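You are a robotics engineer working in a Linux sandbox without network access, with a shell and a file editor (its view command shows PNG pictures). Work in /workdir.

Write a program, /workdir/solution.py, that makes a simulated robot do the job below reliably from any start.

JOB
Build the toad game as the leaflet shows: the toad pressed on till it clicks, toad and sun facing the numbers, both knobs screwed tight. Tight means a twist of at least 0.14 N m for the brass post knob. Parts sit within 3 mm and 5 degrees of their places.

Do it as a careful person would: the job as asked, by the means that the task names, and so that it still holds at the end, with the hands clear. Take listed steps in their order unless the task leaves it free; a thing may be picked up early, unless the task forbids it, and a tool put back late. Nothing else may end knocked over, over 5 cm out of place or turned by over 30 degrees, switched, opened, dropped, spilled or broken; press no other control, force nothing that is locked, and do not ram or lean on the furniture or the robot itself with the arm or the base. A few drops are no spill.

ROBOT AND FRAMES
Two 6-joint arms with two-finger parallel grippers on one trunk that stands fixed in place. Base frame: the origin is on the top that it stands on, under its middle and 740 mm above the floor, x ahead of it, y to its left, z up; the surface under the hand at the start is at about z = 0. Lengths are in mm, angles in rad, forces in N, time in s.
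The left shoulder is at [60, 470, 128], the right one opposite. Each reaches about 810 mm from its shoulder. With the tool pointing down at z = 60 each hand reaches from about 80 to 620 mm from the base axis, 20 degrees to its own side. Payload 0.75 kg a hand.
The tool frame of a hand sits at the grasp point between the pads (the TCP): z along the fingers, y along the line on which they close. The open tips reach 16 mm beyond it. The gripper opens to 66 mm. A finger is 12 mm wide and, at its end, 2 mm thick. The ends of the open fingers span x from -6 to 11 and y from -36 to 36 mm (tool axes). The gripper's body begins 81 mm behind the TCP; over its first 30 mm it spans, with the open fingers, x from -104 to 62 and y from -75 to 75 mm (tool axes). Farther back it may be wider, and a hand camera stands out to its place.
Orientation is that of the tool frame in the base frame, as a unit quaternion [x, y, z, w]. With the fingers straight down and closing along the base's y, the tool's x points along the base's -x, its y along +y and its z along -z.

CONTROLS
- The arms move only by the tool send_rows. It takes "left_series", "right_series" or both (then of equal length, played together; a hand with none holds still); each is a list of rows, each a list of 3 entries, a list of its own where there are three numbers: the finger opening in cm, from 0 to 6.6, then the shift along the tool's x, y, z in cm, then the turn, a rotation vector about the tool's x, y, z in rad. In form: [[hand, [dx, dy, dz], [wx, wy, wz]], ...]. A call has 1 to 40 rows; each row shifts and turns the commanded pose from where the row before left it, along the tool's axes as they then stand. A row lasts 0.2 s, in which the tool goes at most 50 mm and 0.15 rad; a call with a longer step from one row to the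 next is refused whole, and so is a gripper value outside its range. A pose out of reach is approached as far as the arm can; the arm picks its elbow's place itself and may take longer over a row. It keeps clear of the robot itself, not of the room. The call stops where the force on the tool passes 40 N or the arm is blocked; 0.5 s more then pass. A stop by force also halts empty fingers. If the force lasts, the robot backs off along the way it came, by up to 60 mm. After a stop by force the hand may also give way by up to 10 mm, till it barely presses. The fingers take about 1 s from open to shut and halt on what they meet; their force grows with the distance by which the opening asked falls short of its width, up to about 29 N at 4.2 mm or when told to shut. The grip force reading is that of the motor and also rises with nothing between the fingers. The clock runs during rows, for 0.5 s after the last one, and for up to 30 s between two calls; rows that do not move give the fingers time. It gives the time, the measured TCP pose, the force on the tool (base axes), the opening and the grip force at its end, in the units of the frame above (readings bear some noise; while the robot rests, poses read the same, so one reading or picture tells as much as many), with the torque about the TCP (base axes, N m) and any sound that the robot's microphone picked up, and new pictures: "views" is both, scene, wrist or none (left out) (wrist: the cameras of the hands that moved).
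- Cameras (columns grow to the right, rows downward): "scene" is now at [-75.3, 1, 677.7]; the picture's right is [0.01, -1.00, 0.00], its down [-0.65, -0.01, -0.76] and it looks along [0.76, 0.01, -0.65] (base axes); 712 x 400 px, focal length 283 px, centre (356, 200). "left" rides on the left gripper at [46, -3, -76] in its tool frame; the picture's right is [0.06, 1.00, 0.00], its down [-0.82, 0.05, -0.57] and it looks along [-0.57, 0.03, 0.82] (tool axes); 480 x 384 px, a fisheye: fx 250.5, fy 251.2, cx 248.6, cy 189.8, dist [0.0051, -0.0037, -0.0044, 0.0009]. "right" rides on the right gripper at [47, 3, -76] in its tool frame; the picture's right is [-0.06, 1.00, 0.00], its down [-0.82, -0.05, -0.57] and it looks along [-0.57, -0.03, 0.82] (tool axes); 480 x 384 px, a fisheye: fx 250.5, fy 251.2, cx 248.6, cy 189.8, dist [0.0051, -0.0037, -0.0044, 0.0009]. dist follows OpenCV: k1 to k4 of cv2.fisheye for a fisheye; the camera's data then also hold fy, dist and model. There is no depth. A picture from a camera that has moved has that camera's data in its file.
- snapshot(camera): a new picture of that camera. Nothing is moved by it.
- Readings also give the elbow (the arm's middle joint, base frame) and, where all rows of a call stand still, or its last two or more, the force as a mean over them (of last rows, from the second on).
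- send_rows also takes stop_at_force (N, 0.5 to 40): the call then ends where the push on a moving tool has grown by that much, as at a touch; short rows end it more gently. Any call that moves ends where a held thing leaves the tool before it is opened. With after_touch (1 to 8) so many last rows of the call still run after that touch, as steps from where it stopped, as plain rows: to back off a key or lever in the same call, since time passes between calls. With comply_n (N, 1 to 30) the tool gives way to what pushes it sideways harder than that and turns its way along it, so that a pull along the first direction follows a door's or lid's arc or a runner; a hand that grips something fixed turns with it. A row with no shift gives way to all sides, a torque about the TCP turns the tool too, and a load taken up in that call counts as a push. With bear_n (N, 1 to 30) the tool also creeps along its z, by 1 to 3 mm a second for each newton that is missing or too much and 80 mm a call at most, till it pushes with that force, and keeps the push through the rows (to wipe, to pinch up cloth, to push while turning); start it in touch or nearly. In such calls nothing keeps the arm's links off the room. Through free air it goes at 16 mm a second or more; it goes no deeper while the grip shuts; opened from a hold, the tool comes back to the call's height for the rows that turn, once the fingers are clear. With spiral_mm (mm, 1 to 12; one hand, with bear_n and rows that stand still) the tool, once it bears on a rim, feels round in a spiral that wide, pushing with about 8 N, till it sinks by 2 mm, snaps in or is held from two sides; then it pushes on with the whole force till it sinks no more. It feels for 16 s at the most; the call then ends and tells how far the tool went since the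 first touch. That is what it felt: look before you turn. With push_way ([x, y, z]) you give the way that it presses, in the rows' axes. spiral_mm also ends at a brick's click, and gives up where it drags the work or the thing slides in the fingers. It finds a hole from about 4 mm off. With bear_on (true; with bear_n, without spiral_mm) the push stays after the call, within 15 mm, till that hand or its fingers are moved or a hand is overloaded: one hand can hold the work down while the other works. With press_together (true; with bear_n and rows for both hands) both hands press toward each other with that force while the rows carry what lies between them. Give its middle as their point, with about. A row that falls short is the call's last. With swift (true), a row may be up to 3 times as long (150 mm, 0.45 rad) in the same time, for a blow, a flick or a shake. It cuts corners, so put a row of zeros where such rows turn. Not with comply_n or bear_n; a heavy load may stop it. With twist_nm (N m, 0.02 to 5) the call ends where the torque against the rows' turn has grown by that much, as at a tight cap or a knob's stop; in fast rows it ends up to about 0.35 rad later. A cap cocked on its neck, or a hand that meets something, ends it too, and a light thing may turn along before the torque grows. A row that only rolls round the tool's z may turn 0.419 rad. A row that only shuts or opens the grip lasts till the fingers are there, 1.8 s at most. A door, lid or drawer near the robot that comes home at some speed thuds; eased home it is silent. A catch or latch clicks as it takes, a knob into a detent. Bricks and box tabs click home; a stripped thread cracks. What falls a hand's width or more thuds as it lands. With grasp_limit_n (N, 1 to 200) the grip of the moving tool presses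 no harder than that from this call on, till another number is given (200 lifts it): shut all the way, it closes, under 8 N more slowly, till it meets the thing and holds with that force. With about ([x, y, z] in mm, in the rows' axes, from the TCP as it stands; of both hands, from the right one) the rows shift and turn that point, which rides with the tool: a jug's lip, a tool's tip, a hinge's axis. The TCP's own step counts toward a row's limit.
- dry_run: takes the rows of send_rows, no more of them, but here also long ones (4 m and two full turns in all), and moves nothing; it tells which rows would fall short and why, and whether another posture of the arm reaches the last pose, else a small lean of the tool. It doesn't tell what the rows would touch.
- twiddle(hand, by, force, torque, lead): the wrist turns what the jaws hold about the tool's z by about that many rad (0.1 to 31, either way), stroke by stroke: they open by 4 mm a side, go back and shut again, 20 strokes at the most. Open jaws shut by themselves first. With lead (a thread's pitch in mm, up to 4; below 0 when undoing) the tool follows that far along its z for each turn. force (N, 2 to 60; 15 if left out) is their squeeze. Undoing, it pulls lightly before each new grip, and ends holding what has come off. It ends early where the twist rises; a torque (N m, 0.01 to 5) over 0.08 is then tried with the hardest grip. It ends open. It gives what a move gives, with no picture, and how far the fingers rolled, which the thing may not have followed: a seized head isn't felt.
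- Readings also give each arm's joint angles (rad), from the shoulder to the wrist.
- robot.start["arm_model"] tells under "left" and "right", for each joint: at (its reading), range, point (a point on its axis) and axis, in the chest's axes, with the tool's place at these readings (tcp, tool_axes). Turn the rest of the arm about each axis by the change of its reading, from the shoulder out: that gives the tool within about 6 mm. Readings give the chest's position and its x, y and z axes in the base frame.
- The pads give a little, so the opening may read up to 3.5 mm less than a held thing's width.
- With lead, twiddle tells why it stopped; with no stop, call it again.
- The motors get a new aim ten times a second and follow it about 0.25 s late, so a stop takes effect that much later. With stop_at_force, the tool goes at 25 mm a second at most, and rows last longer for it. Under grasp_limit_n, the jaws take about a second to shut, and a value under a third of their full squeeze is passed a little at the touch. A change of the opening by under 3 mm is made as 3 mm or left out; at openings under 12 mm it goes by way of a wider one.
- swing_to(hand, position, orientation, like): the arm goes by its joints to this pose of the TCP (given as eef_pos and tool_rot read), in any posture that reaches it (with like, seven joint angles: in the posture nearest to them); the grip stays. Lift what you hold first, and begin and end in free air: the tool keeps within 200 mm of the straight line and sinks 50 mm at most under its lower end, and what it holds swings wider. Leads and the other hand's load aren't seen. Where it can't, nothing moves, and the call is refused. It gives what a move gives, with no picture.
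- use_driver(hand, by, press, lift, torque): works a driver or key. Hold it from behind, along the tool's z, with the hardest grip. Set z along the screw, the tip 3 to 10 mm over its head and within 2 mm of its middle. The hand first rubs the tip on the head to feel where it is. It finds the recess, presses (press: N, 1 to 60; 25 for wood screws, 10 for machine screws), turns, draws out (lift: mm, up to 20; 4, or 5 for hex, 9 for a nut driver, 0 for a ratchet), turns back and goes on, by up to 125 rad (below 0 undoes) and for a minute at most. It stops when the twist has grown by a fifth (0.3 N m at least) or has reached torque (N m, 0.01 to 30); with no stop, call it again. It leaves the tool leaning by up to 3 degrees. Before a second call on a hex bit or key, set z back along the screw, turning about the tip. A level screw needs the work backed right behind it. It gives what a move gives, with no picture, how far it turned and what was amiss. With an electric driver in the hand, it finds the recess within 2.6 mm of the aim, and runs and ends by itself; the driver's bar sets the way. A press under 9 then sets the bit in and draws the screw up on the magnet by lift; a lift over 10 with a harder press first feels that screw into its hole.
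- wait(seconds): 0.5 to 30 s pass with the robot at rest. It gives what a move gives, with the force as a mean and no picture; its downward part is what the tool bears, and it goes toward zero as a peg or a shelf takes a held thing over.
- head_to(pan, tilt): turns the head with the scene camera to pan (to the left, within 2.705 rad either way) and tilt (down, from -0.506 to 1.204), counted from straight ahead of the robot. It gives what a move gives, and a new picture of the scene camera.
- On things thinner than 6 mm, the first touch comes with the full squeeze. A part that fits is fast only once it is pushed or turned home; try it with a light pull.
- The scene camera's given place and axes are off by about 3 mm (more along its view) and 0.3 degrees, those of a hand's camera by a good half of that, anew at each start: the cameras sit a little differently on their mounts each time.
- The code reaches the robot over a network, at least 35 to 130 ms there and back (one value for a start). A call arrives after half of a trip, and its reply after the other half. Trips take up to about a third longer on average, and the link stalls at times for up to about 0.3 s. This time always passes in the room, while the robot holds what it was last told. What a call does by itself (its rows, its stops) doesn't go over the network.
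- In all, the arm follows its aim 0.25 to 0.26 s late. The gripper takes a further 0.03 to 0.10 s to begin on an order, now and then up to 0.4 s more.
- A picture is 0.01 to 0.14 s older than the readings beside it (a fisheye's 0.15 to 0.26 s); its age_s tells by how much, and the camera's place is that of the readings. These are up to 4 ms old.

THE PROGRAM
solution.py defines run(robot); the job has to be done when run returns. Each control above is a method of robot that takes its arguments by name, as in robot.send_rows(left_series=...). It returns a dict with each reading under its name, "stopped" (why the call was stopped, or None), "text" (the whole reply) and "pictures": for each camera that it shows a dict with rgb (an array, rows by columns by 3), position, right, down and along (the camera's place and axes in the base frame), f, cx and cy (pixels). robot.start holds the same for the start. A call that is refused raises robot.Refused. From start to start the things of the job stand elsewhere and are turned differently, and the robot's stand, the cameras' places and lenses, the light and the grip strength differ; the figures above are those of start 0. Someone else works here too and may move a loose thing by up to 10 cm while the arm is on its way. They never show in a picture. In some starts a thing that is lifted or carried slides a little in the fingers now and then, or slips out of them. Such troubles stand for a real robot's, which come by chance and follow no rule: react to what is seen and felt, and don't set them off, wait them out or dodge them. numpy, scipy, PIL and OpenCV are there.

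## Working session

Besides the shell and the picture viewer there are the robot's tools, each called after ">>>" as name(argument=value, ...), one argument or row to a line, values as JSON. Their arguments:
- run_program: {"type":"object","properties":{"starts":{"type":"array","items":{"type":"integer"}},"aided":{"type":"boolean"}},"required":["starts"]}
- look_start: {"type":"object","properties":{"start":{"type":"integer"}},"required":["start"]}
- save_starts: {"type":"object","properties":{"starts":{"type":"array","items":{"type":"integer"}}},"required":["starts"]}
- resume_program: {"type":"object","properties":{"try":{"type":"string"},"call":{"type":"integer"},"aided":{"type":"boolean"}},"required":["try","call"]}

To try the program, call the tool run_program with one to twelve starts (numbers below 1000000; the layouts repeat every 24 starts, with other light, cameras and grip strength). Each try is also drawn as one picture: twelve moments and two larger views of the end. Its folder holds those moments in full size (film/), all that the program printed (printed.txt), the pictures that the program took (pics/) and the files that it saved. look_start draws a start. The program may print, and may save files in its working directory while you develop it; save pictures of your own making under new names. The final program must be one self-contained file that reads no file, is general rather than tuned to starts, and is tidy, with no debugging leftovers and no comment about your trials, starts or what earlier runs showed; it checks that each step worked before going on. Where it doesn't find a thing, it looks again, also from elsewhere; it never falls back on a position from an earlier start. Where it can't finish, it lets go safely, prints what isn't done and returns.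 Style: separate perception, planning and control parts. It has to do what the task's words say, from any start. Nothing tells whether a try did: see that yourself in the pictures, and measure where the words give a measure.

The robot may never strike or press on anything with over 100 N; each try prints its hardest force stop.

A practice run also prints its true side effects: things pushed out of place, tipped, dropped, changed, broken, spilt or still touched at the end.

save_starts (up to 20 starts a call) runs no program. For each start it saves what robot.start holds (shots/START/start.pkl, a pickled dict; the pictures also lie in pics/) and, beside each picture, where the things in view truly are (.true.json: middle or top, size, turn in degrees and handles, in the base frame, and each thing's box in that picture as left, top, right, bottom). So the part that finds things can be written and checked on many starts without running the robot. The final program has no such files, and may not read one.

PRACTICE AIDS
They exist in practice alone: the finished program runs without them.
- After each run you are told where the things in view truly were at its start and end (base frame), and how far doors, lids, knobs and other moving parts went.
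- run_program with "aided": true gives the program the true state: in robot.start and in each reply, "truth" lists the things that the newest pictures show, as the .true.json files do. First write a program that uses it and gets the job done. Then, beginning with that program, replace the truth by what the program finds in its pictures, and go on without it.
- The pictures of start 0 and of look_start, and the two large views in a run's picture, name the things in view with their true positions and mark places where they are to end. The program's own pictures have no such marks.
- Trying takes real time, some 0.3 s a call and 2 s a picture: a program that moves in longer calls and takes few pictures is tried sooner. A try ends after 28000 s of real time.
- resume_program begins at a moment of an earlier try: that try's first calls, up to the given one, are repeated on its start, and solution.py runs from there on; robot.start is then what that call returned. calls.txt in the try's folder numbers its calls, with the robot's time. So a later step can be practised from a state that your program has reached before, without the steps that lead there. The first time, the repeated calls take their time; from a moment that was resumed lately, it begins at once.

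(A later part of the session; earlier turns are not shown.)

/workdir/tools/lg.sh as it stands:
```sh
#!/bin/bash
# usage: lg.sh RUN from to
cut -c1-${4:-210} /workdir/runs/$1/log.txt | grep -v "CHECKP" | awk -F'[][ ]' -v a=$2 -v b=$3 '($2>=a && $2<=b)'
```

>>> run_program(
  starts=[238,250,252,255,258,261],
  aided=true,
)

```text
start 238: the program ran to its end; ended at 2052 s after 1473 calls; force stops 0; side effects: none; picture: runs/061_start238/film.png
truly, at the start (base frame, mm): toad game cabinet middle [449.0, -47.0, 59.0], turned 100.0 degrees; cream sun board middle [398.0, 255.0, 58.0], turned 90.0 degrees; red side board middle [444.0, 255.0, 32.0], turned 90.0 degrees; red side board middle [490.0, 255.0, 32.0], turned 90.0 degrees; pale divider middle [536.0, 255.0, 28.0], turned 90.0 degrees; pale divider middle [582.0, 255.0, 28.0], turned 90.0 degrees; green deck middle [470.0, -345.0, 40.0], turned 90.0 degrees; yellow paddle wheel middle [636.0, -339.0, 16.0], turned 155.0 degrees; chrome bridge middle [635.0, 195.0, 23.0], turned 90.0 degrees; chrome bridge middle [656.0, 340.0, 22.0], turned 176.0 degrees; brass toad middle [619.0, -263.0, 34.0], turned 90.0 degrees; brass post knob middle [519.0, -500.0, 9.0], turned 62.0 degrees; brass post knob middle [631.0, -398.0, 14.0], turned 178.0 degrees
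truly, at the end (base frame, mm): toad game cabinet middle [426.0, -46.0, 59.0], turned 89.0 degrees; cream sun board middle [327.0, -43.0, 119.0], turned 89.0 degrees; red side board middle [430.0, 76.0, 93.0], turned 179.0 degrees; red side board middle [423.0, -167.0, 93.0], turned -1.0 degrees; green deck middle [427.0, -46.0, 75.0], turned 89.0 degrees; yellow paddle wheel middle [472.0, -46.0, 84.0], turned -91.0 degrees; chrome bridge middle [471.0, -116.0, 84.0], turned 89.0 degrees; chrome bridge middle [474.0, 23.0, 84.0], turned 89.0 degrees; brass toad middle [401.0, -45.0, 95.0], turned 90.0 degrees; brass post knob middle [323.0, -168.0, 115.0], turned 12.0 degrees; brass post knob middle [329.0, 81.0, 115.0], turned 29.0 degrees; grey parts tray middle [520.0, -345.0, 12.0], turned 90.0 degrees; grey parts tray middle [519.0, 255.0, 10.0], turned 90.0 degrees; toad game leaflet middle [200.0, -68.0, 133.0], turned 89.0 degrees
[557] Trouble: the knob slipped out of the left hand.
[973] Trouble: the sun board does not sit in its place.
[1473] open {} calls 1473 t 2052 real 3418

start 250: the program ran to its end; ended at 1818 s after 1201 calls; force stops 0; side effects: none; picture: runs/061_start250/film.png
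truly, at the start (base frame, mm): toad game cabinet middle [471.0, 37.0, 59.0], turned 177.0 degrees; cream sun board middle [412.0, 345.0, 58.0], turned 84.0 degrees; red side board middle [458.0, 340.0, 32.0], turned 84.0 degrees; red side board middle [504.0, 335.0, 32.0], turned 84.0 degrees; pale divider middle [550.0, 330.0, 28.0], turned 84.0 degrees; pale divider middle [595.0, 325.0, 28.0], turned 84.0 degrees; green deck middle [446.0, -231.0, 40.0], turned 88.0 degrees; yellow paddle wheel middle [594.0, -278.0, 16.0], turned -179.0 degrees; chrome bridge middle [641.0, 259.0, 23.0], turned 84.0 degrees; chrome bridge middle [678.0, 342.0, 22.0], turned -24.0 degrees; brass toad middle [598.0, -154.0, 34.0], turned 88.0 degrees; brass post knob middle [613.0, -404.0, 9.0], turned 81.0 degrees; brass post knob middle [560.0, -404.0, 9.0], turned 16.0 degrees; toad game leaflet middle [200.0, 82.0, 133.0], turned 95.0 degrees; grey parts tray middle [496.0, -233.0, 12.0], turned 88.0 degrees
truly, at the end (base frame, mm): toad game cabinet middle [424.0, 52.0, 59.0], turned 90.0 degrees; cream sun board middle [324.0, 51.0, 119.0], turned 90.0 degrees; red side board middle [424.0, 175.0, 93.0], turned -180.0 degrees; red side board middle [423.0, -70.0, 93.0], turned 0.0 degrees; pale divider middle [424.0, 87.0, 33.0], turned -180.0 degrees; green deck middle [425.0, 53.0, 75.0], turned 90.0 degrees; yellow paddle wheel middle [470.0, 54.0, 84.0], turned -90.0 degrees; chrome bridge middle [470.0, -17.0, 84.0], turned 90.0 degrees; chrome bridge middle [470.0, 123.0, 84.0], turned -90.0 degrees; brass toad middle [398.0, 53.0, 95.0], turned 89.0 degrees; brass post knob middle [323.0, 177.0, 115.0], turned -91.0 degrees; brass post knob middle [323.0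, -72.0, 115.0], turned 59.0 degrees; grey parts tray middle [550.0, 365.0, 10.0], turned 80.0 degrees; grey parts tray middle [495.0, -236.0, 12.0], turned 89.0 degrees; toad game leaflet middle [199.0, 81.0, 133.0], turned 94.0 degrees
[1201] open {} calls 1201 t 1818 real 3022

start 252: the program ran to its end; ended at 1792 s after 1212 calls; force stops 0; side effects: none; picture: runs/061_start252/film.png
truly, at the start (base frame, mm): toad game cabinet middle [463.0, -4.0, 59.0], turned 85.0 degrees; cream sun board middle [382.0, 316.0, 58.0], turned 86.0 degrees; red side board middle [427.0, 313.0, 32.0], turned 86.0 degrees; red side board middle [473.0, 310.0, 32.0], turned 86.0 degrees; pale divider middle [519.0, 307.0, 28.0], turned 86.0 degrees; pale divider middle [565.0, 304.0, 28.0], turned 86.0 degrees; green deck middle [420.0, -295.0, 40.0], turned 90.0 degrees; yellow paddle wheel middle [579.0, -264.0, 16.0], turned -2.0 degrees; chrome bridge middle [614.0, 241.0, 23.0], turned 86.0 degrees; chrome bridge middle [622.0, 361.0, 23.0], turned 86.0 degrees; brass toad middle [569.0, -213.0, 34.0], turned 90.0 degrees; brass post knob middle [561.0, -340.0, 14.0], turned 108.0 degrees; brass post knob middle [524.0, -452.0, 9.0], turned 26.0 degrees; toad game leaflet middle [185.0, 119.0, 133.0], turned 86.0 degrees; grey parts tray middle [470.0, -295.0, 12.0], turned 90.0 degrees; grey parts tray middle [503.0, 308.0, 10.0], turned 86.0 degrees
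truly, at the end (base frame, mm): toad game cabinet middle [427.0, 9.0, 59.0], turned 88.0 degrees; cream sun board middle [328.0, 12.0, 119.0], turned 88.0 degrees; red side board middle [431.0, 131.0, 93.0], turned -2.0 degrees; red side board middle [423.0, -113.0, 93.0], turned -2.0 degrees; green deck middle [428.0, 9.0, 75.0], turned 88.0 degrees; yellow paddle wheel middle [473.0, 9.0, 84.0], turned 88.0 degrees; chrome bridge middle [471.0, -62.0, 84.0], turned 89.0 degrees; chrome bridge middle [476.0, 77.0, 84.0], turned 88.0 degrees; brass toad middle [402.0, 10.0, 95.0], turned 88.0 degrees; brass post knob middle [331.0, 136.0, 115.0], turned -26.0 degrees; brass post knob middle [323.0, -113.0, 115.0], turned 4.0 degrees; grey parts tray middle [502.0, 308.0, 10.0], turned 87.0 degrees; grey parts tray middle [470.0, -301.0, 12.0], turned 91.0 degrees; toad game leaflet middle [185.0, 119.0, 133.0], turned 86.0 degrees
[444] Trouble: the toad is not where it was.
[1212] open {} calls 1212 t 1792 real 2916

start 255: the program ran to its end; ended at 1951 s after 1295 calls; force stops 0; side effects: none; picture: runs/061_start255/film.png
truly, at the start (base frame, mm): toad game cabinet middle [483.0, 47.0, 59.0], turned 16.0 degrees; cream sun board middle [404.0, 351.0, 58.0], turned 91.0 degrees; red side board middle [450.0, 352.0, 32.0], turned 91.0 degrees; red side board middle [496.0, 353.0, 32.0], turned 91.0 degrees; pale divider middle [542.0, 354.0, 28.0], turned 91.0 degrees; pale divider middle [588.0, 355.0, 28.0], turned 91.0 degrees; green deck middle [470.0, -245.0, 40.0], turned 90.0 degrees; yellow paddle wheel middle [540.0, -397.0, 11.0], turned 18.0 degrees; chrome bridge middle [643.0, 296.0, 23.0], turned 91.0 degrees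; chrome bridge middle [691.0, 374.0, 22.0], turned 177.0 degrees; brass toad middle [619.0, -163.0, 34.0], turned 90.0 degrees; brass post knob middle [590.0, -345.0, 14.0], turned 90.0 degrees; brass post knob middle [608.0, -293.0, 14.0], turned 55.0 degrees; toad game leaflet middle [200.0, -38.0, 133.0], turned 92.0 degrees; grey parts tray middle [520.0, -245.0, 12.0], turned 90.0 degrees; grey parts tray middle [526.0, 354.0, 10.0], turned 91.0 degrees
truly, at the end (base frame, mm): toad game cabinet middle [434.0, 55.0, 59.0], turned 91.0 degrees; cream sun board middle [335.0, 53.0, 119.0], turned 91.0 degrees; red side board middle [432.0, 177.0, 93.0], turned -179.0 degrees; red side board middle [435.0, -67.0, 93.0], turned 1.0 degrees; pale divider middle [434.0, 90.0, 33.0], turned -179.0 degrees; green deck middle [435.0, 55.0, 75.0], turned 91.0 degrees; yellow paddle wheel middle [480.0, 56.0, 84.0], turned 91.0 degrees; chrome bridge middle [478.0, 126.0, 84.0], turned 91.0 degrees; chrome bridge middle [481.0, -14.0, 84.0], turned 91.0 degrees; brass toad middle [408.0, 55.0, 95.0], turned 90.0 degrees; brass post knob middle [335.0, -71.0, 115.0], turned 177.0 degrees; brass post knob middle [331.0, 178.0, 115.0], turned 42.0 degrees; grey parts tray middle [523.0, 360.0, 10.0], turned 90.0 degrees; grey parts tray middle [521.0, -248.0, 12.0], turned 90.0 degrees
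[467] Trouble: the toad is not where it was.
[1295] open {} calls 1295 t 1951 real 3162

start 258: the program ran to its end; ended at 1895 s after 1431 calls; force stops 0; side effects: none; picture: runs/061_start258/film.png
truly, at the start (base frame, mm): toad game cabinet middle [554.0, 49.0, 59.0], turned 84.0 degrees; cream sun board middle [411.0, 357.0, 58.0], turned 91.0 degrees; red side board middle [457.0, 358.0, 32.0], turned 91.0 degrees; red side board middle [503.0, 358.0, 32.0], turned 91.0 degrees; pale divider middle [549.0, 359.0, 28.0], turned 91.0 degrees; pale divider middle [595.0, 360.0, 28.0], turned 91.0 degrees; green deck middle [450.0, -288.0, 40.0], turned 100.0 degrees; yellow paddle wheel middle [587.0, -299.0, 16.0], turned -171.0 degrees; chrome bridge middle [648.0, 300.0, 23.0], turned 91.0 degrees; chrome bridge middle [647.0, 420.0, 23.0], turned 91.0 degrees; brass toad middle [583.0, -183.0, 34.0], turned 100.0 degrees; brass post knob middle [585.0, -367.0, 14.0], turned 100.0 degrees; brass post knob middle [642.0, -365.0, 14.0], turned -85.0 degrees; toad game leaflet middle [196.0, 96.0, 133.0], turned 95.0 degrees; grey parts tray middle [533.0, 359.0, 10.0], turned 91.0 degrees
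truly, at the end (base frame, mm): toad game cabinet middle [407.0, 51.0, 59.0], turned 85.0 degrees; cream sun board middle [309.0, 60.0, 119.0], turned 85.0 degrees; red side board middle [418.0, 173.0, 93.0], turned -5.0 degrees; red side board middle [398.0, -71.0, 93.0], turned -5.0 degrees; pale divider middle [411.0, 86.0, 33.0], turned 175.0 degrees; pale divider middle [404.0, 16.0, 33.0], turned 175.0 degrees; green deck middle [409.0, 52.0, 75.0], turned 85.0 degrees; yellow paddle wheel middle [453.0, 48.0, 84.0], turned -95.0 degrees; chrome bridge middle [448.0, -22.0, 84.0], turned 86.0 degrees; chrome bridge middle [459.0, 118.0, 84.0], turned 85.0 degrees; brass toad middle [382.0, 54.0, 95.0], turned 84.0 degrees; brass post knob middle [297.0, -65.0, 115.0], turned 56.0 degrees; brass post knob middle [317.0, 184.0, 115.0], turned 25.0 degrees; grey parts tray middle [531.0, 359.0, 10.0], turned 91.0 degrees; grey parts tray middle [501.0, -282.0, 12.0], turned 100.0 degrees; toad game leaflet middle [185.0, 98.0, 133.0], turned 92.0 degrees
[389] Trouble: the hand did not get round the knob.
[1431] open {} calls 1431 t 1895 real 3353

start 261: the program ran to its end; ended at 1136 s after 780 calls; force stops 0; side effects: sapo bridge is still touched; picture: runs/061_start261/film.png
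truly, at the start (base frame, mm): toad game cabinet middle [500.0, -20.0, 59.0], turned 171.0 degrees; cream sun board middle [356.0, 370.0, 58.0], turned 66.0 degrees; red side board middle [398.0, 351.0, 32.0], turned 66.0 degrees; red side board middle [440.0, 333.0, 32.0], turned 66.0 degrees; pale divider middle [482.0, 315.0, 28.0], turned 66.0 degrees; pale divider middle [524.0, 296.0, 28.0], turned 66.0 degrees; green deck middle [420.0, -295.0, 40.0], turned 90.0 degrees; yellow paddle wheel middle [463.0, -453.0, 11.0], turned 3.0 degrees; chrome bridge middle [549.0, 220.0, 23.0], turned 66.0 degrees; chrome bridge middle [580.0, 295.0, 23.0], turned 116.0 degrees; brass toad middle [569.0, -213.0, 34.0], turned 90.0 degrees; brass post knob middle [567.0, -313.0, 14.0], turned -20.0 degrees; brass post knob middle [585.0, -360.0, 14.0], turned 90.0 degrees; toad game leaflet middle [182.0, -92.0, 133.0], turned 90.0 degrees; grey parts tray middle [470.0, -295.0, 12.0], turned 90.0 degrees; grey parts tray middle [467.0, 321.0, 10.0], turned 66.0 degrees
truly, at the end (base frame, mm): toad game cabinet middle [434.0, 11.0, 59.0], turned 89.0 degrees; cream sun board middle [357.0, 370.0, 58.0], turned 68.0 degrees; red side board middle [399.0, 352.0, 32.0], turned 67.0 degrees; red side board middle [441.0, 334.0, 32.0], turned 67.0 degrees; pale divider middle [435.0, 46.0, 33.0], turned -1.0 degrees; pale divider middle [433.0, -24.0, 33.0], turned -1.0 degrees; green deck middle [435.0, 12.0, 75.0], turned 89.0 degrees; yellow paddle wheel middle [480.0, 12.0, 84.0], turned 89.0 degrees; chrome bridge middle [481.0, 82.0, 84.0], turned 89.0 degrees; chrome bridge middle [390.0, -78.0, 218.0], turned -19.0 degrees; brass toad middle [409.0, 13.0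, 95.0], turned 89.0 degrees; brass post knob middle [565.0, -320.0, 14.0], turned -19.0 degrees; brass post knob middle [266.0, 202.0, 9.0], turned -174.0 degrees; toad game leaflet middle [182.0, -92.0, 133.0], turned 90.0 degrees; grey parts tray middle [467.0, -305.0, 12.0], turned 91.0 degrees
[679] Trouble: the bridge lies otherwise than planned.
[684] Trouble: the bridge lies otherwise than planned.
[714] Trouble: the bridge was not gripped.
[731] Trouble: the bridge was not gripped.
[750] Trouble: the bridge was not gripped.
[768] Trouble: the bridge was not gripped.
[768] Stopped there were too many troubles with one step
[770] Trouble: the left arm finds no free path.
[772] Trouble: the left arm finds no free path.
[774] Trouble: the left arm finds no free path.
[776] Trouble: the left arm finds no free path.
[778] Trouble: the left arm finds no free path.
[780] Trouble: the left arm finds no free path.
[780] CRASH
```

```bash
cd /workdir; ls runs | tail -7; tools/lg.sh 061_start261 630 790 230
```

```text
060_start231
061_start238
061_start250
061_start252
061_start255
061_start258
061_start261
[631 895 1269] settle miss left 1.4 [-0.3 -0.3 -1.3] [ 1.2 -0.3  2.6] q [0.36 0.59 1.38 0.34 0.95 1.34] dq [-0.  2.  2.  4. -3. -2.] bias [ 0. -4.  2. -2. -1.  1.]
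[632 896 1271] fingers 0 [10.1]
[635 899 1276] sight bridge True [0.86 0.79] (545.3 222.8 26.7 | 0.6 0.2 -112.6) 
[635 899 1276] ROUTE bridge left fit 1.2 pad[ 0  1 30] lean21 w10 (475.5 79.3 66.0 | -0.0 -0.0 -91.2) None
[638 903 1285] sight bridge True [0.88 0.55] (475.2 78.3 85.5 | 1.1 1.3 -91.5) 
[645 919 1316] in hand (0.00 -0.00 0.00 | 0.00 0.00 0.00)
[645 919 1317] sight bridge True [0.73 0.59] (473.4 78.3 84.2 | 0.6 0.1 -90.1) 
[645 919 1317] observed 3 x 2.6..2.7 y -2.3..-1.5 z 17.8..18.1 (1.40 -0.26 -1.27 | 2.07 -0.31 -0.33) [0.92 0.95]
[646 919 1323] slow swing 5.3
[656 932 1334] watch x -0.1..-0.1 y -0.1..0.3 z 12.7..12.8 | x -0.2..-0.0 y -0.7..0.2 z 11.6..11.9 [0.81 0.59]
[657 932 1336] slow swing 2.3
[661 937 1340] lowered (0.95 -0.51 -1.14 | -0.02 0.06 0.13) [ 8.2 -6.9 -0.7]
[665 939 1345] watch x 0.6..0.7 y 0.1..0.3 z 3.4..3.5 | x 0.4..0.6 y -0.0..0.9 z 3.4..4.0 [0.83 0.6 ]
[668 942 1349] lowered (0.72 -0.99 -2.71 | 0.09 0.03 -0.10) [-4.5  3.5  2. ]
[668 942 1349] INSERTED bridge x 0.0..0.1 y 0.4..0.5 z 0.4..0.5
[674 947 1356] watch x 0.0..0.1 y 0.4..0.5 z 0.4..0.5 | x -0.7..-0.6 y 0.3..0.6 z 0.2..0.6 [0.86 0.83]
[674 947 1357] sight bridge True [0.86 0.83] (476.4 81.8 66.5 | 0.7 0.7 -90.5) x -0.7..-0.7 y 0.3..0.6 z -0.1..0.8
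[674 947 1357]   true cabinet [434.0, 11.0, 59.0] 89.0 0 [0.0, 117.0] believed (429.0 10.7 0.0 | 0.0 0.0 89.2) [429.  11.  58.]
[674 947 1357]   true bridge [481.0, 82.0, 84.0] 89.0 0 [66.0, 103.0] believed (475.9 81.1 66.2 | -0.0 0.0 -90.7) [476.  81.  84.]
[674 947 1357]   true bridge [582.0, 297.0, 23.0] 116.0 0 [5.0, 42.0] believed (578.5 299.6 19.2 | 179.3 1.7 123.2) [579. 299.   1.]
[674 947 1357] ===== build_in bridge
[675 947 1360] table [('cabinet', 0.91), ('deck tray', 0.94), ('leaflet', 0.69), ('board tray', 0.9)]
[675 947 1362] ROUTE bridge left hand over 14.8 pad[26  0  1] lean180 w15 (386.4 -75.3 210.3 | -163.0 53.9 124.4) pad[ 0  0 33] lean20 w12
[679 956 1368] sight bridge True [0.7  0.93] (585.4 282.2 17.3 | 179.2 -4.6 119.0) 
[679 956 1368] PRINT Trouble: the bridge lies otherwise than planned.
[680 956 1371] table [('cabinet', 0.91), ('deck tray', 0.94), ('leaflet', 0.69), ('board tray', 0.9)]
[680 956 1372] ROUTE bridge left hand over 14.8 pad[28  0  1] lean160 w15 (380.5 -75.0 204.5 | -145.6 -72.6 -93.1) pad[ 0  0 33] lean20 w12
[684 962 1378] sight bridge True [0.66 0.99] (578.7 295.3 14.0 | 179.7 -6.5 116.4) 
[684 962 1378] PRINT Trouble: the bridge lies otherwise than planned.
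[685 962 1380] table [('cabinet', 0.91), ('deck tray', 0.94), ('leaflet', 0.69), ('board tray', 0.9)]
[685 962 1381] ROUTE bridge left hand over 15.6 pad[28  0  1] lean160 w15 (380.5 -75.0 204.5 | -145.6 -72.6 -93.1) pad[ 0  0 33] lean20 w12
[689 967 1385] sight bridge True [0.62 0.96] (576.7 297.0 14.8 | 179.7 -7.4 116.2) 
[692 970 1387] sight bridge True [0.61 0.91] (576.5 297.5 16.4 | 179.6 -7.8 116.3) 
[694 973 1389] fingers 0 [13.9]
[697 975 1395] in hand (0.00 -0.00 0.00 | 0.00 0.00 0.00)
[697 975 1395] sight bridge True [0.56 0.96] (577.8 297.5 46.9 | 172.6 -14.8 117.9) 
[697 975 1395] ROUTE bridge left hand over 10.6 pad[28  0  2] lean152 w14 (390.5 17.9 196.2 | 60.8 -64.6 25.1) pad[ 0  0 33] lean20 w12
[702 991 1416] in hand (-0.00 0.00 0.00 | 0.00 0.00 0.00)
[702 991 1416] sight bridge True [0.7  0.64] (387.7 17.1 192.1 | 60.3 -64.1 24.8) 
[705 995 1423] in hand (0.00 0.00 -0.00 | 0.00 0.00 0.00)
[705 995 1423] sight bridge True [0.68 0.58] (389.1 14.6 190.3 | 55.2 -62.5 28.8) 
[710 1002 1431] fingers 0 [0.0]
[714 1006 1437] PRINT Trouble: the bridge was not gripped.
[717 1008 1440] table [('cabinet', 0.92), ('deck tray', 0.93), ('leaflet', 0.72), ('board tray', 0.89)]
[717 1008 1441] ROUTE bridge left hand over 10.8 pad[31  0  4] lean152 w14 (390.5 17.9 196.2 | 60.8 -64.6 25.1) pad[ 0  0 33] lean20 w12
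[722 1019 1454] in hand (0.00 0.00 0.00 | 0.00 0.00 0.00)
[722 1019 1455] sight bridge True [0.67 0.67] (387.5 32.8 194.6 | 83.0 -67.2 2.1) 
[725 1024 1461] in hand (0.00 0.00 0.00 | 0.00 0.00 0.00)
[725 1024 1462] sight bridge True [0.6  0.74] (388.7 36.4 194.5 | 89.7 -67.4 -7.3) 
[727 1028 1467] fingers 0 [0.0]
[731 1033 1471] PRINT Trouble: the bridge was not gripped.
[734 1035 1474] table [('cabinet', 0.92), ('deck tray', 0.92), ('leaflet', 0.7), ('board tray', 0.89)]
[734 1035 1476] ROUTE bridge left hand over 13.2 pad[31  0  9] lean164 w14 (395.2 106.1 193.1 | 58.5 -43.6 5.0) pad[ 0  0 33] lean15 w12
[740 1053 1500] in hand (0.00 -0.00 0.00 | 0.00 0.00 0.00)
[740 1053 1500] sight bridge True [0.56 0.8 ] (401.0 106.1 194.6 | 61.3 -46.5 -1.3) 
[741 1056 1504] settle miss right 2.8 [-2.6 -0.9 -0.6] [-2.4 -5.7  0.9] q [ 1.07  0.3   1.55 -0.47  0.25 -2.02] dq [ 3. -6.  8.  2.  2. -2.] bias [ 1. -1.  2. -2.  2. -0.]
[743 1058 1510] in hand (-0.00 0.00 0.00 | 0.00 0.00 0.00)
[743 1058 1510] sight bridge True [0.57 0.75] (402.8 106.9 193.7 | 59.7 -47.1 -0.6) 
[746 1065 1520] fingers 0 [0.0]
[750 1070 1527] PRINT Trouble: the bridge was not gripped.
[753 1072 1531] table [('cabinet', 0.89), ('deck tray', 0.92), ('leaflet', 0.68), ('board tray', 0.88)]
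[753 1072 1532] ROUTE bridge left hand over 13.2 pad[28  0  9] lean165 w14 (385.4 -73.7 206.8 | 135.8 -58.7 -25.5) pad[ 0  0 33] lean40 w12
[759 1091 1563] in hand (-0.00 0.00 0.00 | 0.00 0.00 0.00)
[759 1091 1564] sight bridge True [0.58 0.77] (384.1 -74.3 210.9 | 134.4 -59.2 -26.9) 
[762 1096 1574] in hand (0.00 0.00 0.00 | 0.00 0.00 0.00)
[762 1096 1575] sight bridge True [0.56 0.76] (382.9 -71.6 213.9 | 137.6 -60.8 -32.3) 
[764 1102 1582] fingers 0 [0.0]
[768 1107 1588] PRINT Trouble: the bridge was not gripped.
[768 1107 1588] PRINT Stopped there were too many troubles with one step
[768 1107 1588] ===== clear_hands ()
[769 1107 1592] free spot (326.0 506.3 34.2 | 136.7 -61.3 -111.5)
[770 1115 1601] PRINT Trouble: the left arm finds no free path.
[772 1117 1606] free spot (326.0 506.3 34.2 | 136.7 -61.3 -111.5)
[772 1117 1606] PRINT Trouble: the left arm finds no free path.
[774 1121 1614] free spot (326.0 506.3 34.2 | 136.7 -61.5 -111.5)
[774 1121 1614] PRINT Trouble: the left arm finds no free path.
[776 1126 1624] free spot (318.2 515.1 34.2 | 136.4 -61.5 -71.2)
[776 1126 1624] PRINT Trouble: the left arm finds no free path.
[778 1131 1634] free spot (318.3 490.1 34.1 | 135.7 -61.7 -70.8)
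[778 1131 1634] PRINT Trouble: the left arm finds no free path.
[780 1136 1643] free spot (326.0 506.3 34.1 | 135.7 -61.7 -110.8)
[780 1136 1643] PRINT Trouble: the left arm finds no free path.
[780 1136 1643] Traceback (most recent call last):
[780 1136 1643] PRINT CRASH
```

```bash
cd /workdir; grep -n "bridge" runs/061_start261/log.txt | head -30 | cut -c1-220; ls runs/061_start261/v0*.png | head -40 | tr '\n' ' '; grep -n -i "bridge" src/b_models.py | cut -c1-220
```

```text
9:[45 138 176] search bridge True (546.9 220.9 5.0 | 0.0 0.0 -113.5) [0.87 0.92]
10:[45 138 184] search bridge True (579.3 292.9 41.6 | 174.4 -2.5 115.3) [0.71 0.88]
24:[45 138 185]   true bridge [549.0, 220.0, 23.0] 66.0 0 [5.0, 42.0] believed (546.9 220.9 5.0 | 0.0 0.0 -113.5) [547. 221.  23.]
25:[45 138 185]   true bridge [580.0, 295.0, 23.0] 116.0 0 [5.0, 42.0] believed (579.3 292.9 41.6 | 174.4 -2.5 115.3) [581. 294.  23.]
227:[619 876 1245] ===== build_in bridge
230:[620 876 1248] ROUTE bridge left fit 2.4 pad[ 0  0 33] lean21 w12 (475.6 80.4 66.0 | 0.0 0.0 89.0) None
231:[620 876 1248] ROUTE bridge left fit 6.6 pad[ 0  0 33] lean33 w12 (473.2 -59.6 66.0 | 0.0 0.0 89.0) None
232:[620 876 1249] ROUTE bridge left hand over 19.3 pad[26  0  1] lean180 w15 (393.7 107.4 204.4 | -146.9 -73.3 -136.2) pad[ 0  0 33] lean50 w12
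233:[620 876 1250] ROUTE bridge left hand over 14.2 pad[28  0  1] lean160 w15 (380.5 -75.0 204.5 | -145.6 -72.6 -93.1) pad[ 0  0 33] lean20 w12
234:[620 876 1250] ROUTE bridge left fit 2.4 pad[ 0  0 33] lean21 w12 (475.6 80.4 66.0 | 0.0 0.0 89.0) None
235:[624 888 1260] sight bridge True [0.84 0.96] (547.0 222.3 5.0 | 0.0 -0.0 -112.6) 
237:[627 891 1264] sight bridge True [0.81 0.91] (547.0 222.1 5.0 | 0.0 -0.0 -112.7) 
240:[635 899 1276] sight bridge True [0.86 0.79] (545.3 222.8 26.7 | 0.6 0.2 -112.6) 
241:[635 899 1276] ROUTE bridge left fit 1.2 pad[ 0  1 30] lean21 w10 (475.5 79.3 66.0 | -0.0 -0.0 -91.2) None
242:[638 903 1285] sight bridge True [0.88 0.55] (475.2 78.3 85.5 | 1.1 1.3 -91.5) 
244:[645 919 1317] sight bridge True [0.73 0.59] (473.4 78.3 84.2 | 0.6 0.1 -90.1) 
252:[668 942 1349] INSERTED bridge x 0.0..0.1 y 0.4..0.5 z 0.4..0.5
254:[674 947 1357] sight bridge True [0.86 0.83] (476.4 81.8 66.5 | 0.7 0.7 -90.5) x -0.7..-0.7 y 0.3..0.6 z -0.1..0.8
256:[674 947 1357]   true bridge [481.0, 82.0, 84.0] 89.0 0 [66.0, 103.0] believed (475.9 81.1 66.2 | -0.0 0.0 -90.7) [476.  81.  84.]
257:[674 947 1357]   true bridge [582.0, 297.0, 23.0] 116.0 0 [5.0, 42.0] believed (578.5 299.6 19.2 | 179.3 1.7 123.2) [579. 299.   1.]
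258:[674 947 1357] ===== build_in bridge
261:[675 947 1362] ROUTE bridge left hand over 14.8 pad[26  0  1] lean180 w15 (386.4 -75.3 210.3 | -163.0 53.9 124.4) pad[ 0  0 33] lean20 w12
262:[679 956 1368] sight bridge True [0.7  0.93] (585.4 282.2 17.3 | 179.2 -4.6 119.0) 
263:[679 956 1368] PRINT Trouble: the bridge lies otherwise than planned.
265:[680 956 1372] ROUTE bridge left hand over 14.8 pad[28  0  1] lean160 w15 (380.5 -75.0 204.5 | -145.6 -72.6 -93.1) pad[ 0  0 33] lean20 w12
266:[684 962 1378] sight bridge True [0.66 0.99] (578.7 295.3 14.0 | 179.7 -6.5 116.4) 
267:[684 962 1378] PRINT Trouble: the bridge lies otherwise than planned.
269:[685 962 1381] ROUTE bridge left hand over 15.6 pad[28  0  1] lean160 w15 (380.5 -75.0 204.5 | -145.6 -72.6 -93.1) pad[ 0  0 33] lean20 w12
270:[689 967 1385] sight bridge True [0.62 0.96] (576.7 297.0 14.8 | 179.7 -7.4 116.2) 
271:[692 970 1387] sight bridge True [0.61 0.91] (576.5 297.5 16.4 | 179.6 -7.8 116.3) 
runs/061_start261/v003.png runs/061_start261/v007.png runs/061_start261/v010.png runs/061_start261/v013.png runs/061_start261/v017.png runs/061_start261/v020.png runs/061_start261/v024.png runs/061_start261/v028.png runs/061_start261/v031.png runs/061_start261/v034.png runs/061_start261/v038.png runs/061_start261/v041.png runs/061_start261/v045.png runs/061_start261/v046.png runs/061_start261/v051.png runs/061_start261/v052.png runs/061_start261/v059.png runs/061_start261/v060.png runs/061_start261/v063.png runs/061_start261/v064.png runs/061_start261/v067.png runs/061_start261/v068.png runs/061_start261/v074.png runs/061_start261/v080.png runs/061_start261/v081.png runs/061_start261/v088.png runs/061_start261/v089.png runs/061_start261/v092.png runs/061_start261/v093.png runs/061_start261/v096.png runs/061_start261/v097.png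 75:def bridge_shape():
136:    "bridge": bridge_shape(), "knob": knob_shape(), "leaflet": leaflet_shape(),
151:    Step("bridge", "deck", [shift(70 * side, -45, 8) for side in SIGNS], (9,)),
```

```bash
cd /workdir; sed -n 70,90p src/b_models.py; cat /tmp/z.py; cat /tmp/z2.py; cat src/c_vision.py
```

```text
    solids += [box((-18.9, 18.9), (-13.9, 13.9), (-1.4, 1.4), "yellow", place=hub @ turn(EX, side * math.pi / 4)) for side in SIGNS]
    rolls = combos(hub, turns(EX, 90), inv(hub), turns(EZ, 180))
    return Shape(solids, 1.5, symmetries=rolls[1:], marks=[(24 * side, 0, WHEEL_HUB_Z) for side in SIGNS])


def bridge_shape():
    solids = [lathe([(7.35, 0), (7.35, 12.8)], "chrome", shift(26 * side), sides=16) for side in SIGNS]
    angles = np.linspace(0, math.pi, 17)
    for a, b in zip(angles, angles[1:]):
        outline = [((27.6 + k) * math.cos(t), 12.1 + (22.9 + k) * math.sin(t)) for t in (a, b) for k in (-1.6, 1.6)]
        solids.append(prism(outline, (-5.9, 5.9), "chrome"))
    return Shape(solids, 1.5, symmetries=[HALF_TURN])


def knob_shape():
    dome = [(12.6 * math.cos(a), 12.1 + 6.6 * math.sin(a)) for a in np.linspace(0, 1.35, 5)]
    solids = [lathe([(12.9, 2.5), (12.9, 12.1)], "brass"), lathe(dome, "brass"), lathe([(9.4, 0), (9.4, 2.5)], "brass")]
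    return Shape(solids, 1.5, symmetries=turns(EZ, 15)[1:], marks=[(0, 0, 0), (0, 0, 9)])


def tray_shape(extras):
exec(open('/workdir/tools/mv.py').read())
run=sys.argv[1]; kind=sys.argv[2]; size=int(sys.argv[3]); s=int(sys.argv[4]); ims=[];lab=[]
for n in sys.argv[5:]:
    v=load('/workdir/runs/%s/v%03d'%(run,int(n)))
    th=[i for i in v.items if isinstance(i,Thing) and i.kind==kind]; th=[t for t in th if t.held] or th
    th=min(th,key=lambda t:norm(t.middle-v.T[:3,3]))
    its=[i for i in v.items if isinstance(i,Thing) and i.kind!='leaflet']
    ims+=[zoom(v,th,size,s,lines=False),zoom(v,th,size,s,items=its)]; lab+=[n,'%.0f mm'%norm(th.middle-v.T[:3,3])]
montage(ims,4,labels=lab)
exec(open('/workdir/tools/mv.py').read())
run=sys.argv[1]; ims=[]
for a in sys.argv[2:]:
    n,x,y=map(int,a.split(','))
    v=load('/workdir/runs/%s/v%03d'%(run,n)); raw=v.picture.rgb[:,:,::-1]; ov=cv2.imread('/workdir/runs/%s/v%03d.png'%(run,n))
    ims+=[cv2.resize((255*(raw[y-40:y+40,x-40:x+40]/255.)**.75).astype(np.uint8),None,fx=8,fy=8,interpolation=cv2.INTER_CUBIC),cv2.resize(ov[2*y-80:2*y+80,2*x-80:2*x+80],None,fx=4,fy=4,interpolation=cv2.INTER_CUBIC)]
montage(ims,4)
# =============================================================================
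# PERCEPTION: pictures, and models fitted to their edges and colours
# =============================================================================
# Ranges of log(red / green), log(blue / green) and log(green), each taken relative to the table top.
COLOURS = {
    "wood": ((0.11, 0.62), (-0.6, 0.15), (-4.0, -0.25)), "pale": ((0.06, 0.5), (-0.6, -0.04), (-2.0, 0.4)),
    "red": ((0.5, 2.5), (-0.6, 0.35), (-4.0, 0.0)), "green": ((-1.2, -0.25), (-0.5, 0.15), (-3.0, 0.3)),
    "brass": ((-0.1, 0.45), (-3.0, -0.33), (-2.5, 0.5)), "yellow": ((-0.1, 0.3), (-3.0, -0.38), (-1.6, 0.5)),
    "cream": ((-0.06, 0.12), (-0.25, 0.06), (-1.1, 0.5)), "grey": ((-0.2, 0.0), (0.07, 0.32), (-1.2, 0.2)),
    "chrome": ((-0.25, 0.13), (-0.17, 0.4), (-2.2, 1.5)),
}


class Picture:
    """One picture with its lens; points are given in the camera's frame (right, down, along)."""

    def __init__(self, data):
        self.rgb = np.asarray(data["rgb"])
        self.height, self.width = self.rgb.shape[:2]
        self.focal = np.array([data["f"], data.get("fy", data["f"])], float)
        self.middle = np.array([data["cx"], data["cy"]], float) - 0.5
        self.lens = np.asarray(data["dist"], float) if data.get("model") == "fisheye" else None
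        axes = Rotation.from_matrix(np.c_[data["right"], data["down"], data["along"]]).as_matrix()
        self.reported = pose(axes, data["position"])
        tone = np.sqrt(self.rgb.astype(np.float32) / 255 + 0.02)
        self.tone = cv2.GaussianBlur(tone, (0, 0), 0.6)
        self.white = np.array([190.0, 172.0, 140.0])
        self._maps = {}

    def colour_map(self, colour):
        """How well each pixel fits a colour, from 0 to 1."""
        if colour not in self._maps:
            red, green, blue = np.log((cv2.GaussianBlur(self.rgb.astype(np.float32), (0, 0), 0.7) + 2) / self.white).T
            fits = [np.clip(0.5 + np.minimum(value - low, high - value) / fade, 0, 1)
                    for value, (low, high), fade in zip((red - green, blue - green, green), COLOURS[colour], (0.08, 0.1, 0.3))]
            fits += [self.standing_out().T] if colour == "chrome" else []
            self._maps[colour] = np.ascontiguousarray(np.prod(fits, axis=0).T, np.float32)
        return self._maps[colour]

    def standing_out(self):
        """How far each pixel differs from the ground round it, from 0 to 1."""
        tone = np.minimum(250 * self.tone, 255).astype(np.uint8)
        differences = [250 * self.tone - 0.5 - cv2.medianBlur(tone, size) for size in (31, 71)]
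        contrast = np.max([np.abs(d).mean(2) + 2 * np.abs(d[..., 0] - d[..., 2]) for d in differences], axis=0)
        return cv2.GaussianBlur(np.clip((contrast - 8) / 14, 0, 1), (0, 0), 0.8)

    def edge_maps(self, blur):
        """For eight directions, by how much each pixel is more of an edge than its surroundings."""
        if blur not in self._maps:
            smooth = cv2.GaussianBlur(self.tone, (0, 0), 0.6)
            gx, gy = (cv2.Sobel(smooth, cv2.CV_32F, dx, 1 - dx, scale=1 / 8) for dx in (1, 0))
            xx, xy, yy = (gx * gx).mean(2), (gx * gy).mean(2), (gy * gy).mean(2)
            angle, strength = 0.5 * np.arctan2(2 * xy, xx - yy), (xx + yy) / (xx + yy + 0.015 ** 2)
            layers = [(strength * np.cos(angle - k * math.pi / 8) ** 8).astype(np.float32) for k in range(8)]
            self._maps[blur] = np.array([cv2.GaussianBlur(a, (0, 0), blur) - cv2.GaussianBlur(a, (0, 0), 3 * blur + 2) for a in layers]) * blur
        return self._maps[blur]

    def _bend(self, angle):
        k, square = self.lens, angle * angle
        return angle * (1 + square * (k[0] + square * (k[1] + square * (k[2] + square * k[3]))))

    def project(self, points):
        if self.lens is None:
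            return points[..., :2] / np.maximum(points[..., 2:], 1.0) * self.focal + self.middle
        side = np.maximum(np.hypot(points[..., 0], points[..., 1]), 1e-9)
        bent = self._bend(np.minimum(np.arctan2(side, points[..., 2]), 1.7))
        return points[..., :2] * (bent / side)[..., None] * self.focal + self.middle

    def rays(self, pixels):
        plane = (np.asarray(pixels, float) - self.middle) / self.focal
        if self.lens is None:
            return unit(np.concatenate([plane, np.ones_like(plane[..., :1])], axis=-1))
        bent = np.maximum(np.linalg.norm(plane, axis=-1, keepdims=True), 1e-9)
        angle = bent.copy()
        for _ in range(4):
            angle += bent - self._bend(angle)
        return np.concatenate([plane / bent * np.sin(angle), np.cos(angle)], axis=-1)

    def slopes(self, points):
        """How the pixels change with the points: n x 2 x 3."""
        here = self.project(points)
        return np.stack([(self.project(points + 0.01 * axis) - here) / 0.01 for axis in np.eye(3)], axis=-1)

    def grid(self, step):
        """Every so many pixels, as rows by columns by 2."""
        return np.stack(np.meshgrid(np.arange(0, self.width, step), np.arange(0, self.height, step)), axis=-1) + (step - 1) / 2

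    def contains(self, pixels, margin=3):
        inside = np.all((pixels >= margin) & (pixels <= np.array([self.width, self.height]) - 1 - margin), axis=-1)
        if self.lens is None:
            return inside
        return inside & (np.linalg.norm(pixels - self.middle, axis=-1) < 262 - margin)


def lookup(image, pixels):
    """The image at the pixels (... x 2), interpolated."""
    grid = pixels.reshape(-1, 2).astype(np.float32)
    count = len(grid)
    grid = np.resize(grid, (count // 512 + 1, 512, 2)) if count else np.zeros((1, 512, 2), np.float32)
    values = cv2.remap(image, grid, None, cv2.INTER_LINEAR, borderMode=cv2.BORDER_REPLICATE)
    return values.reshape(-1, *image.shape[2:])[:count].reshape(pixels.shape[:-1] + image.shape[2:])


class Link:
    """A pose that a fit may change; it is drawn back to its home."""
    pinned = False

    def __init__(self, T):
        self.set(T)
        self.covariance = np.zeros((6, 6))

    def set(self, T):
        self.T, self.home, self.pinned = T.copy(), T.copy(), False

    def accept(self, looseness):
        """Moves the home, unless it is pinned, to where a fit has put the link, along the axes on which it is loose."""
        loose = np.r_[np.broadcast_to(looseness[0], 3) > 0.4, np.broadcast_to(looseness[1], 3) > 0.4]
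        self.home = self.home @ step_pose(step_between(self.home, self.T) * loose * (not self.pinned))


def chain_pose(chain):
    return functools.reduce(np.matmul, [link.T for link in chain], np.eye(4))


class Item:
    """A shape at the end of a chain of links."""

    def __init__(self, shape, chain):
        self.shape, self.chain = shape, list(chain)

    @property
    def T(self):
        return chain_pose(self.chain)


class View:
    """A picture, the links to its camera, the items that may show in it, where it is blind, and its loose links."""

    def __init__(self, picture, chain, items=(), blind=None, free=()):
        self.picture, self.chain, self.items, self.free = picture, list(chain), list(items), dict(free)
        self.blind = np.zeros((picture.height, picture.width), np.uint8) if blind is None else blind

    @property
    def T(self):
        return chain_pose(self.chain)

    def pixels(self, points):
        return self.picture.project(apply(inv(self.T), points))

    def first_hits(self, rays, items):
        """For rays from the camera (base axes), how many of their lengths away the nearest of some items lies."""
        eye, nearest = self.T[:3, 3], np.full(len(rays), np.inf)
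        for item in items:
            back = inv(item.T)
            nearest = np.minimum(nearest, item.shape.hit(apply(back, eye), rays @ back[:3, :3].T))
        return nearest

    def in_sight(self, points):
        """Which points of the base frame the picture shows."""
        local = apply(inv(self.T), points)
        pixels = self.picture.project(local)
        shown = self.picture.contains(pixels) & (local[:, 2] > 5) & (lookup(self.blind, pixels) == 0)
        rays = points[shown] - self.T[:3, 3]
        shown[shown] = self.first_hits(rays, self.items) > 1 - 0.6 / np.linalg.norm(rays, axis=1)
        return shown

    def shows_well(self, points):
        """Which points of the ground a small thing would be seen on, whole and from near enough."""
        near = np.linalg.norm(points - self.T[:3, 3], axis=1) < 1.5 * self.picture.focal[0]
        return near & self.in_sight(points + 4 * EZ) & self.in_sight(points + 30 * EZ)

    def share_shown(self, item):
        """The share of an item that neither lies out of the picture nor behind something else."""
        bare = View(self.picture, self.chain, self.others(item), self.blind)
        return bare.in_sight(apply(item.T, item.shape.centre + 0.85 * (item.shape.point[::5] - item.shape.centre))).mean()

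    def depth_map(self, items, step=3):
        """How far each pixel sees among some items; 0 where the picture is blind."""
        grid = self.picture.grid(step)
        depth = self.first_hits(self.picture.rays(grid.reshape(-1, 2)) @ self.T[:3, :3].T, items).reshape(grid.shape[:2])
        depth = np.where(self.picture.contains(grid), depth, 0).repeat(step, 0).repeat(step, 1)
        return np.where(self.blind, 0, depth[:self.picture.height, :self.picture.width])

    def others(self, item):
        return [other for other in self.items if other.chain[-1] is not item.chain[-1]]

    def room_for(self, item):
        """How far each pixel sees without an item; 0 where it shows another thing of the same shape."""
        others = self.others(item)
        twins = self.depth_map([other for other in others if other.shape is item.shape])
        return np.where(ndimage.minimum_filter(np.where(twins > 0, twins, np.inf), 5) < np.inf, 0, self.depth_map(others))

    def unexplained(self, item):
        """1 for each pixel, but 0 near the edges of things other than an item."""
        mask = np.ones(self.blind.shape, np.uint8)
        for other in self.others(item):
            index, shape = self.edges(other)[0], other.shape
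            points = shape.point[index] + np.linspace(-0.4, 0.4, 5)[:, None, None] * shape.direction[index] * shape.length[index, None]
            pixels = self.pixels(apply(other.T, points.reshape(-1, 3)))
            column, row = np.round(pixels[self.picture.contains(pixels)]).astype(int).T
            mask[row, column] = 0
        return cv2.erode(mask, np.ones((3, 3), np.uint8))

    def edges(self, item):
        """The item's visible edge points: their index and the number of pixels that each stands for."""
        shape = item.shape
        to_camera = inv(self.T) @ item.T
        sight = unit(inv(to_camera)[:3, 3] - shape.point)
        a, b = np.sum(sight * shape.normal_a, axis=1), np.sum(sight * shape.normal_b, axis=1)
        index = np.flatnonzero(np.where(shape.soft, a * b < 0, (a > 0) | (b > 0)))
        index = index[self.in_sight(apply(item.T, shape.point[index] + 0.1 * (shape.normal_a[index] + shape.normal_b[index])))]
        ends = [self.picture.project(apply(to_camera, shape.point[index] + k * shape.direction[index])) for k in (0, 1)]
        return index, np.linalg.norm(ends[1] - ends[0], axis=1) * shape.length[index]

    def colour_share(self, item):
        """How well the item's visible skin has its colours, and how many pixels it covers."""
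        shape, T = item.shape, item.T
        stride = len(shape.skin) // 600 + 1
        skin, normal, colours = shape.skin[::stride], shape.skin_normal[::stride], shape.skin_colour[::stride]
        sight = apply(inv(T), self.T[:3, 3]) - skin
        facing = np.sum(unit(sight) * normal, axis=1)
        shown = (facing > 0.15) & np.isin(colours, list(COLOURS))
        shown[shown] = self.in_sight(apply(T, skin[shown] + 0.3 * normal[shown]))
        area = stride * facing * (2 * shape.spacing * self.picture.focal[0]) ** 2 / np.sum(sight ** 2, axis=1)
        pixels = self.pixels(apply(T, skin))
        good = sum(area[mine] @ lookup(self.picture.colour_map(colour), pixels[mine])
                   for colour in set(colours[shown]) for mine in [shown & (colours == colour)])
        return good / max(area[shown].sum(), 1e-9), area[shown].sum()

    def bore_shows(self, knob):
        """1 if a knob's bore is turned to the camera and shows dark, -1 if it fails to show, and 0 if it is hidden."""
        if unit(apply(inv(knob.T), self.T[:3, 3]))[2] > -0.45 or not self.in_sight(apply(knob.T, [-EZ]))[0]:
            return 0
        middles = np.array(list(itertools.product(span(-3, 3, 1.5), repeat=2)))
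        rings = np.pad(middles[:, None, None] + [ring(1.5, 8), ring(6.5, 8)], ((0, 0), (0, 0), (0, 0), (0, 1)))
        light = lookup(self.picture.tone, self.pixels(apply(knob.T, rings)))[..., 0]
        return 1 if np.min(np.median(light[:, 0], axis=1) / np.percentile(light[:, 1], 25, axis=1)) < 0.72 else -1


class EdgeMatch:
    """The edges of a picture that lie near the edge points of one item."""
    CANDIDATES = 4

    def __init__(self, view, item):
        self.view, self.item = view, item
        self.index, self.extent = view.edges(item)
        self.points = item.shape.point[self.index]

    def seek(self, reach):
        view = self.view
        to_camera = inv(view.T) @ self.item.T
        self.origin = view.picture.project(apply(to_camera, self.points))
        tangent = unit(view.picture.project(apply(to_camera, self.points + self.item.shape.direction[self.index])) - self.origin)
        self.normal = np.c_[-tangent[:, 1], tangent[:, 0]]
        offsets = np.arange(-reach - 1.5, reach + 1.6, 0.5)
        line = self.origin[:, None] + offsets[:, None] * self.normal[:, None]
        profile = sum(lookup(view.picture.tone, line + k * tangent[:, None]) for k in (-1.5, 0, 1.5)) / 3
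        slope = np.sqrt(np.mean((profile[:, 2:] - profile[:, :-2]) ** 2, axis=2))
        before, here, after = slope[:, :-2], slope[:, 1:-1], slope[:, 2:]
        strength = np.where((here > before) & (here >= after), here, 0)
        place = offsets[2:-2] + 0.25 * (before - after) / np.minimum(before - 2 * here + after, -1e-9)
        best = np.argsort(-strength, axis=1)[:, :self.CANDIDATES]
        strength = np.take_along_axis(strength, best, 1)
        self.offset = np.where(strength > 0, np.take_along_axis(place, best, 1), 0)
        self.trust = strength ** 2 / (strength ** 2 + 0.012 ** 2) * np.sqrt(np.minimum(strength / 0.05, 1))

    def residuals(self, spread):
        """For each point: the way to the edge in pixels, how much it counts, and the point in the camera's frame."""
        local = apply(inv(self.view.T) @ self.item.T, self.points)
        misses = self.offset - np.sum((self.view.picture.project(local) - self.origin) * self.normal, axis=1)[:, None]
        shares = self.trust * np.exp(-0.5 * (misses / spread) ** 2)
        total = shares.sum(1)
        return (shares * misses).sum(1) / (total + 1e-9), total / (total + 0.15), local

    def borne_out(self):
        """The length in pixels of the item's edges that the picture bears out."""
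        return float(self.residuals(0.7)[1] @ self.extent) / 0.87


def link_slopes(chain, sign, world, pull, columns, jacobian):
    """Adds how the residuals change with each free link of a chain."""
    T = np.eye(4)
    for link in chain:
        T = T @ link.T
        if link in columns:
            rows = np.c_[pull @ T[:3, :3], np.cross(world - T[:3, 3], pull) @ T[:3, :3]]
            jacobian[:, columns[link]:columns[link] + 6] += sign * rows


COARSE_FIT, FINE_FIT = (4.0, 2.8, 1.8, 1.1, 0.7), (2.0, 1.1, 0.7)


def fit(sightings, free, spreads=FINE_FIT):
    """Moves the free links so that the items' edges meet those in the pictures.

    Sightings pair a view with an item; `free` tells for each link how far it may stray from its home,
    in mm and in degrees about its own axes. The spreads are the pixel tolerances of the rounds.
    """
    columns = {link: 6 * k for k, link in enumerate(free)}
    stiffness = np.concatenate([np.r_[np.broadcast_to(mm, 3), np.broadcast_to(deg, 3) * DEG] for mm, deg in free.values()]) ** -2.0
    for k, spread in enumerate(spreads):
        if k == 0 or spread == 1.1:
            matches = [EdgeMatch(view, item) for view, item in sightings]
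        for match in matches:
            match.seek(math.ceil(2.5 * spread))
        for _ in range(3):
            hessian = np.diag(stiffness)
            push = stiffness * np.concatenate([step_between(link.T, link.home) for link in free])
            for match in matches:
                if not len(match.points):
                    continue
                miss, share, local = match.residuals(spread)
                camera = match.view.T
                pull = np.einsum("ni,nij->nj", match.normal, match.view.picture.slopes(local)) @ camera[:3, :3].T
                jacobian = np.zeros((len(miss), len(push)))
                link_slopes(match.item.chain, 1, apply(camera, local), pull, columns, jacobian)
                link_slopes(match.view.chain, -1, apply(camera, local), pull, columns, jacobian)
                weighted = jacobian.T * (share * match.extent / (10 * spread ** 2))
                hessian += weighted @ jacobian
                push += weighted @ miss
            covariance = np.linalg.inv(hessian)
            step = covariance @ push
            for link, column in columns.items():
                link.T = link.T @ step_pose(step[column:column + 6])
                link.covariance = covariance[column:column + 6, column:column + 6]
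    return matches


def support(matches):
    """The share of the visible edges that the pictures bear out; little that is visible counts for little."""
    return sum(match.borne_out() for match in matches) / (sum(match.extent.sum() for match in matches) + 12)


def pose_scores(picture, depth, fresh, shape, poses, count, blur):
    """For poses of a shape in the camera's frame: the sums of its edge and colour fits, and of their weights."""
    def seen(points):
        local = apply(poses, points).astype(np.float32)
        pixels = picture.project(local)
        column = np.clip(pixels[..., 0] + 0.5, 0, picture.width - 1).astype(int)
        row = np.clip(pixels[..., 1] + 0.5, 0, picture.height - 1).astype(int)
        return local, pixels, row, column, (local[..., 2] > 5) & (np.linalg.norm(local, axis=-1) < depth[row, column] + 5)

    def facing(points, normals):
        return eyes @ normals.T - np.sum(points * normals, axis=1)

    eyes, random, sums = inv(poses)[:, :3, 3], np.random.default_rng(0), np.zeros((4, len(poses)))
    odds = shape.length * np.where(shape.soft, 0.5, 1)
    k = random.choice(len(odds), count * (4 if shape.soft.mean() > 0.5 else 1), p=odds / odds.sum())
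    local, pixels, row, column, shown = seen(shape.point[k])
    a, b = facing(shape.point[k], shape.normal_a[k]), facing(shape.point[k], shape.normal_b[k])
    weight = shown * np.where(shape.soft[k], 2.0 * (a * b < 0), (a > 0) | (b > 0))
    along = picture.project(local + shape.direction[k] @ np.swapaxes(poses[:, :3, :3], 1, 2)) - pixels
    layer = np.round(np.arctan2(along[..., 1], along[..., 0]) * 8 / math.pi + 4).astype(int) % 8
    sums[0], sums[1] = np.sum(weight * fresh[row, column] * picture.edge_maps(blur)[layer, row, column], axis=1), weight.sum(1)
    for colour in set(shape.skin_colour) & set(COLOURS):
        mine = np.flatnonzero(shape.skin_colour == colour)
        k = random.choice(mine, math.ceil(count * len(mine) / len(shape.skin)))
        _, _, row, column, shown = seen(shape.skin[k])
        weight = shown * np.maximum(facing(shape.skin[k], shape.skin_normal[k]), 0) / np.linalg.norm(eyes, axis=1)[:, None]
        sums[2] += np.sum(weight * picture.colour_map(colour)[row, column], axis=1)
        sums[3] += weight.sum(1)
    return sums


def ranks_within(groups):
    """For each entry, how many earlier ones belong to the same group."""
    order, ranks = np.argsort(groups, kind="stable"), np.zeros(len(groups), int)
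    ranks[order] = np.arange(len(groups)) - np.searchsorted(groups[order], groups[order])
    return ranks


def best_poses(views, item, poses, keep, blur=1.6, cell=1e4):
    """Those of many poses of an item that suit the views best: no two of them alike, and few from one cell of the table."""
    def spread(poses, order, each):
        cells = np.floor(apply(poses, [shape.centre])[order, 0, :2] / cell + 0.5) @ (1000, 1)
        return order[np.argsort(ranks_within(cells) // each, kind="stable")]

    shape = item.shape
    masks = [(view.room_for(item), view.unexplained(item) if shape.radius < 50 else view.blind == 0) for view in views]
    for count, survivors in ((24, len(poses) // 12 + 300), (90, 300), (400, 300)):
        sums = np.hstack([sum(pose_scores(view.picture, *mask, shape, inv(view.T) @ poses[k:k + 1500], count, blur)
                              for view, mask in zip(views, masks)) for k in range(0, len(poses), 1500)])
        scores = sums[0] / (sums[1] + 0.15 * count) + 0.8 * sums[2] / (sums[3] + 0.04 * count)
        poses = poses[spread(poses, np.argsort(-scores), survivors // 20)[:survivors]]
    chosen, corners = [], np.array(list(itertools.product(*zip(shape.low, shape.high))))
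    while len(poses) and len(chosen) < 6 * keep:
        chosen.append(poses[0])
        apart = np.min([np.linalg.norm(apply(poses, corners) - apply(poses[0] @ S, corners), axis=-1).max(1) for S in shape.symmetries], axis=0)
        poses = poses[apart > 5 + 0.08 * shape.radius]
    return [chosen[k] for k in spread(np.array(chosen), np.arange(len(chosen)), 2)[:keep]]
```

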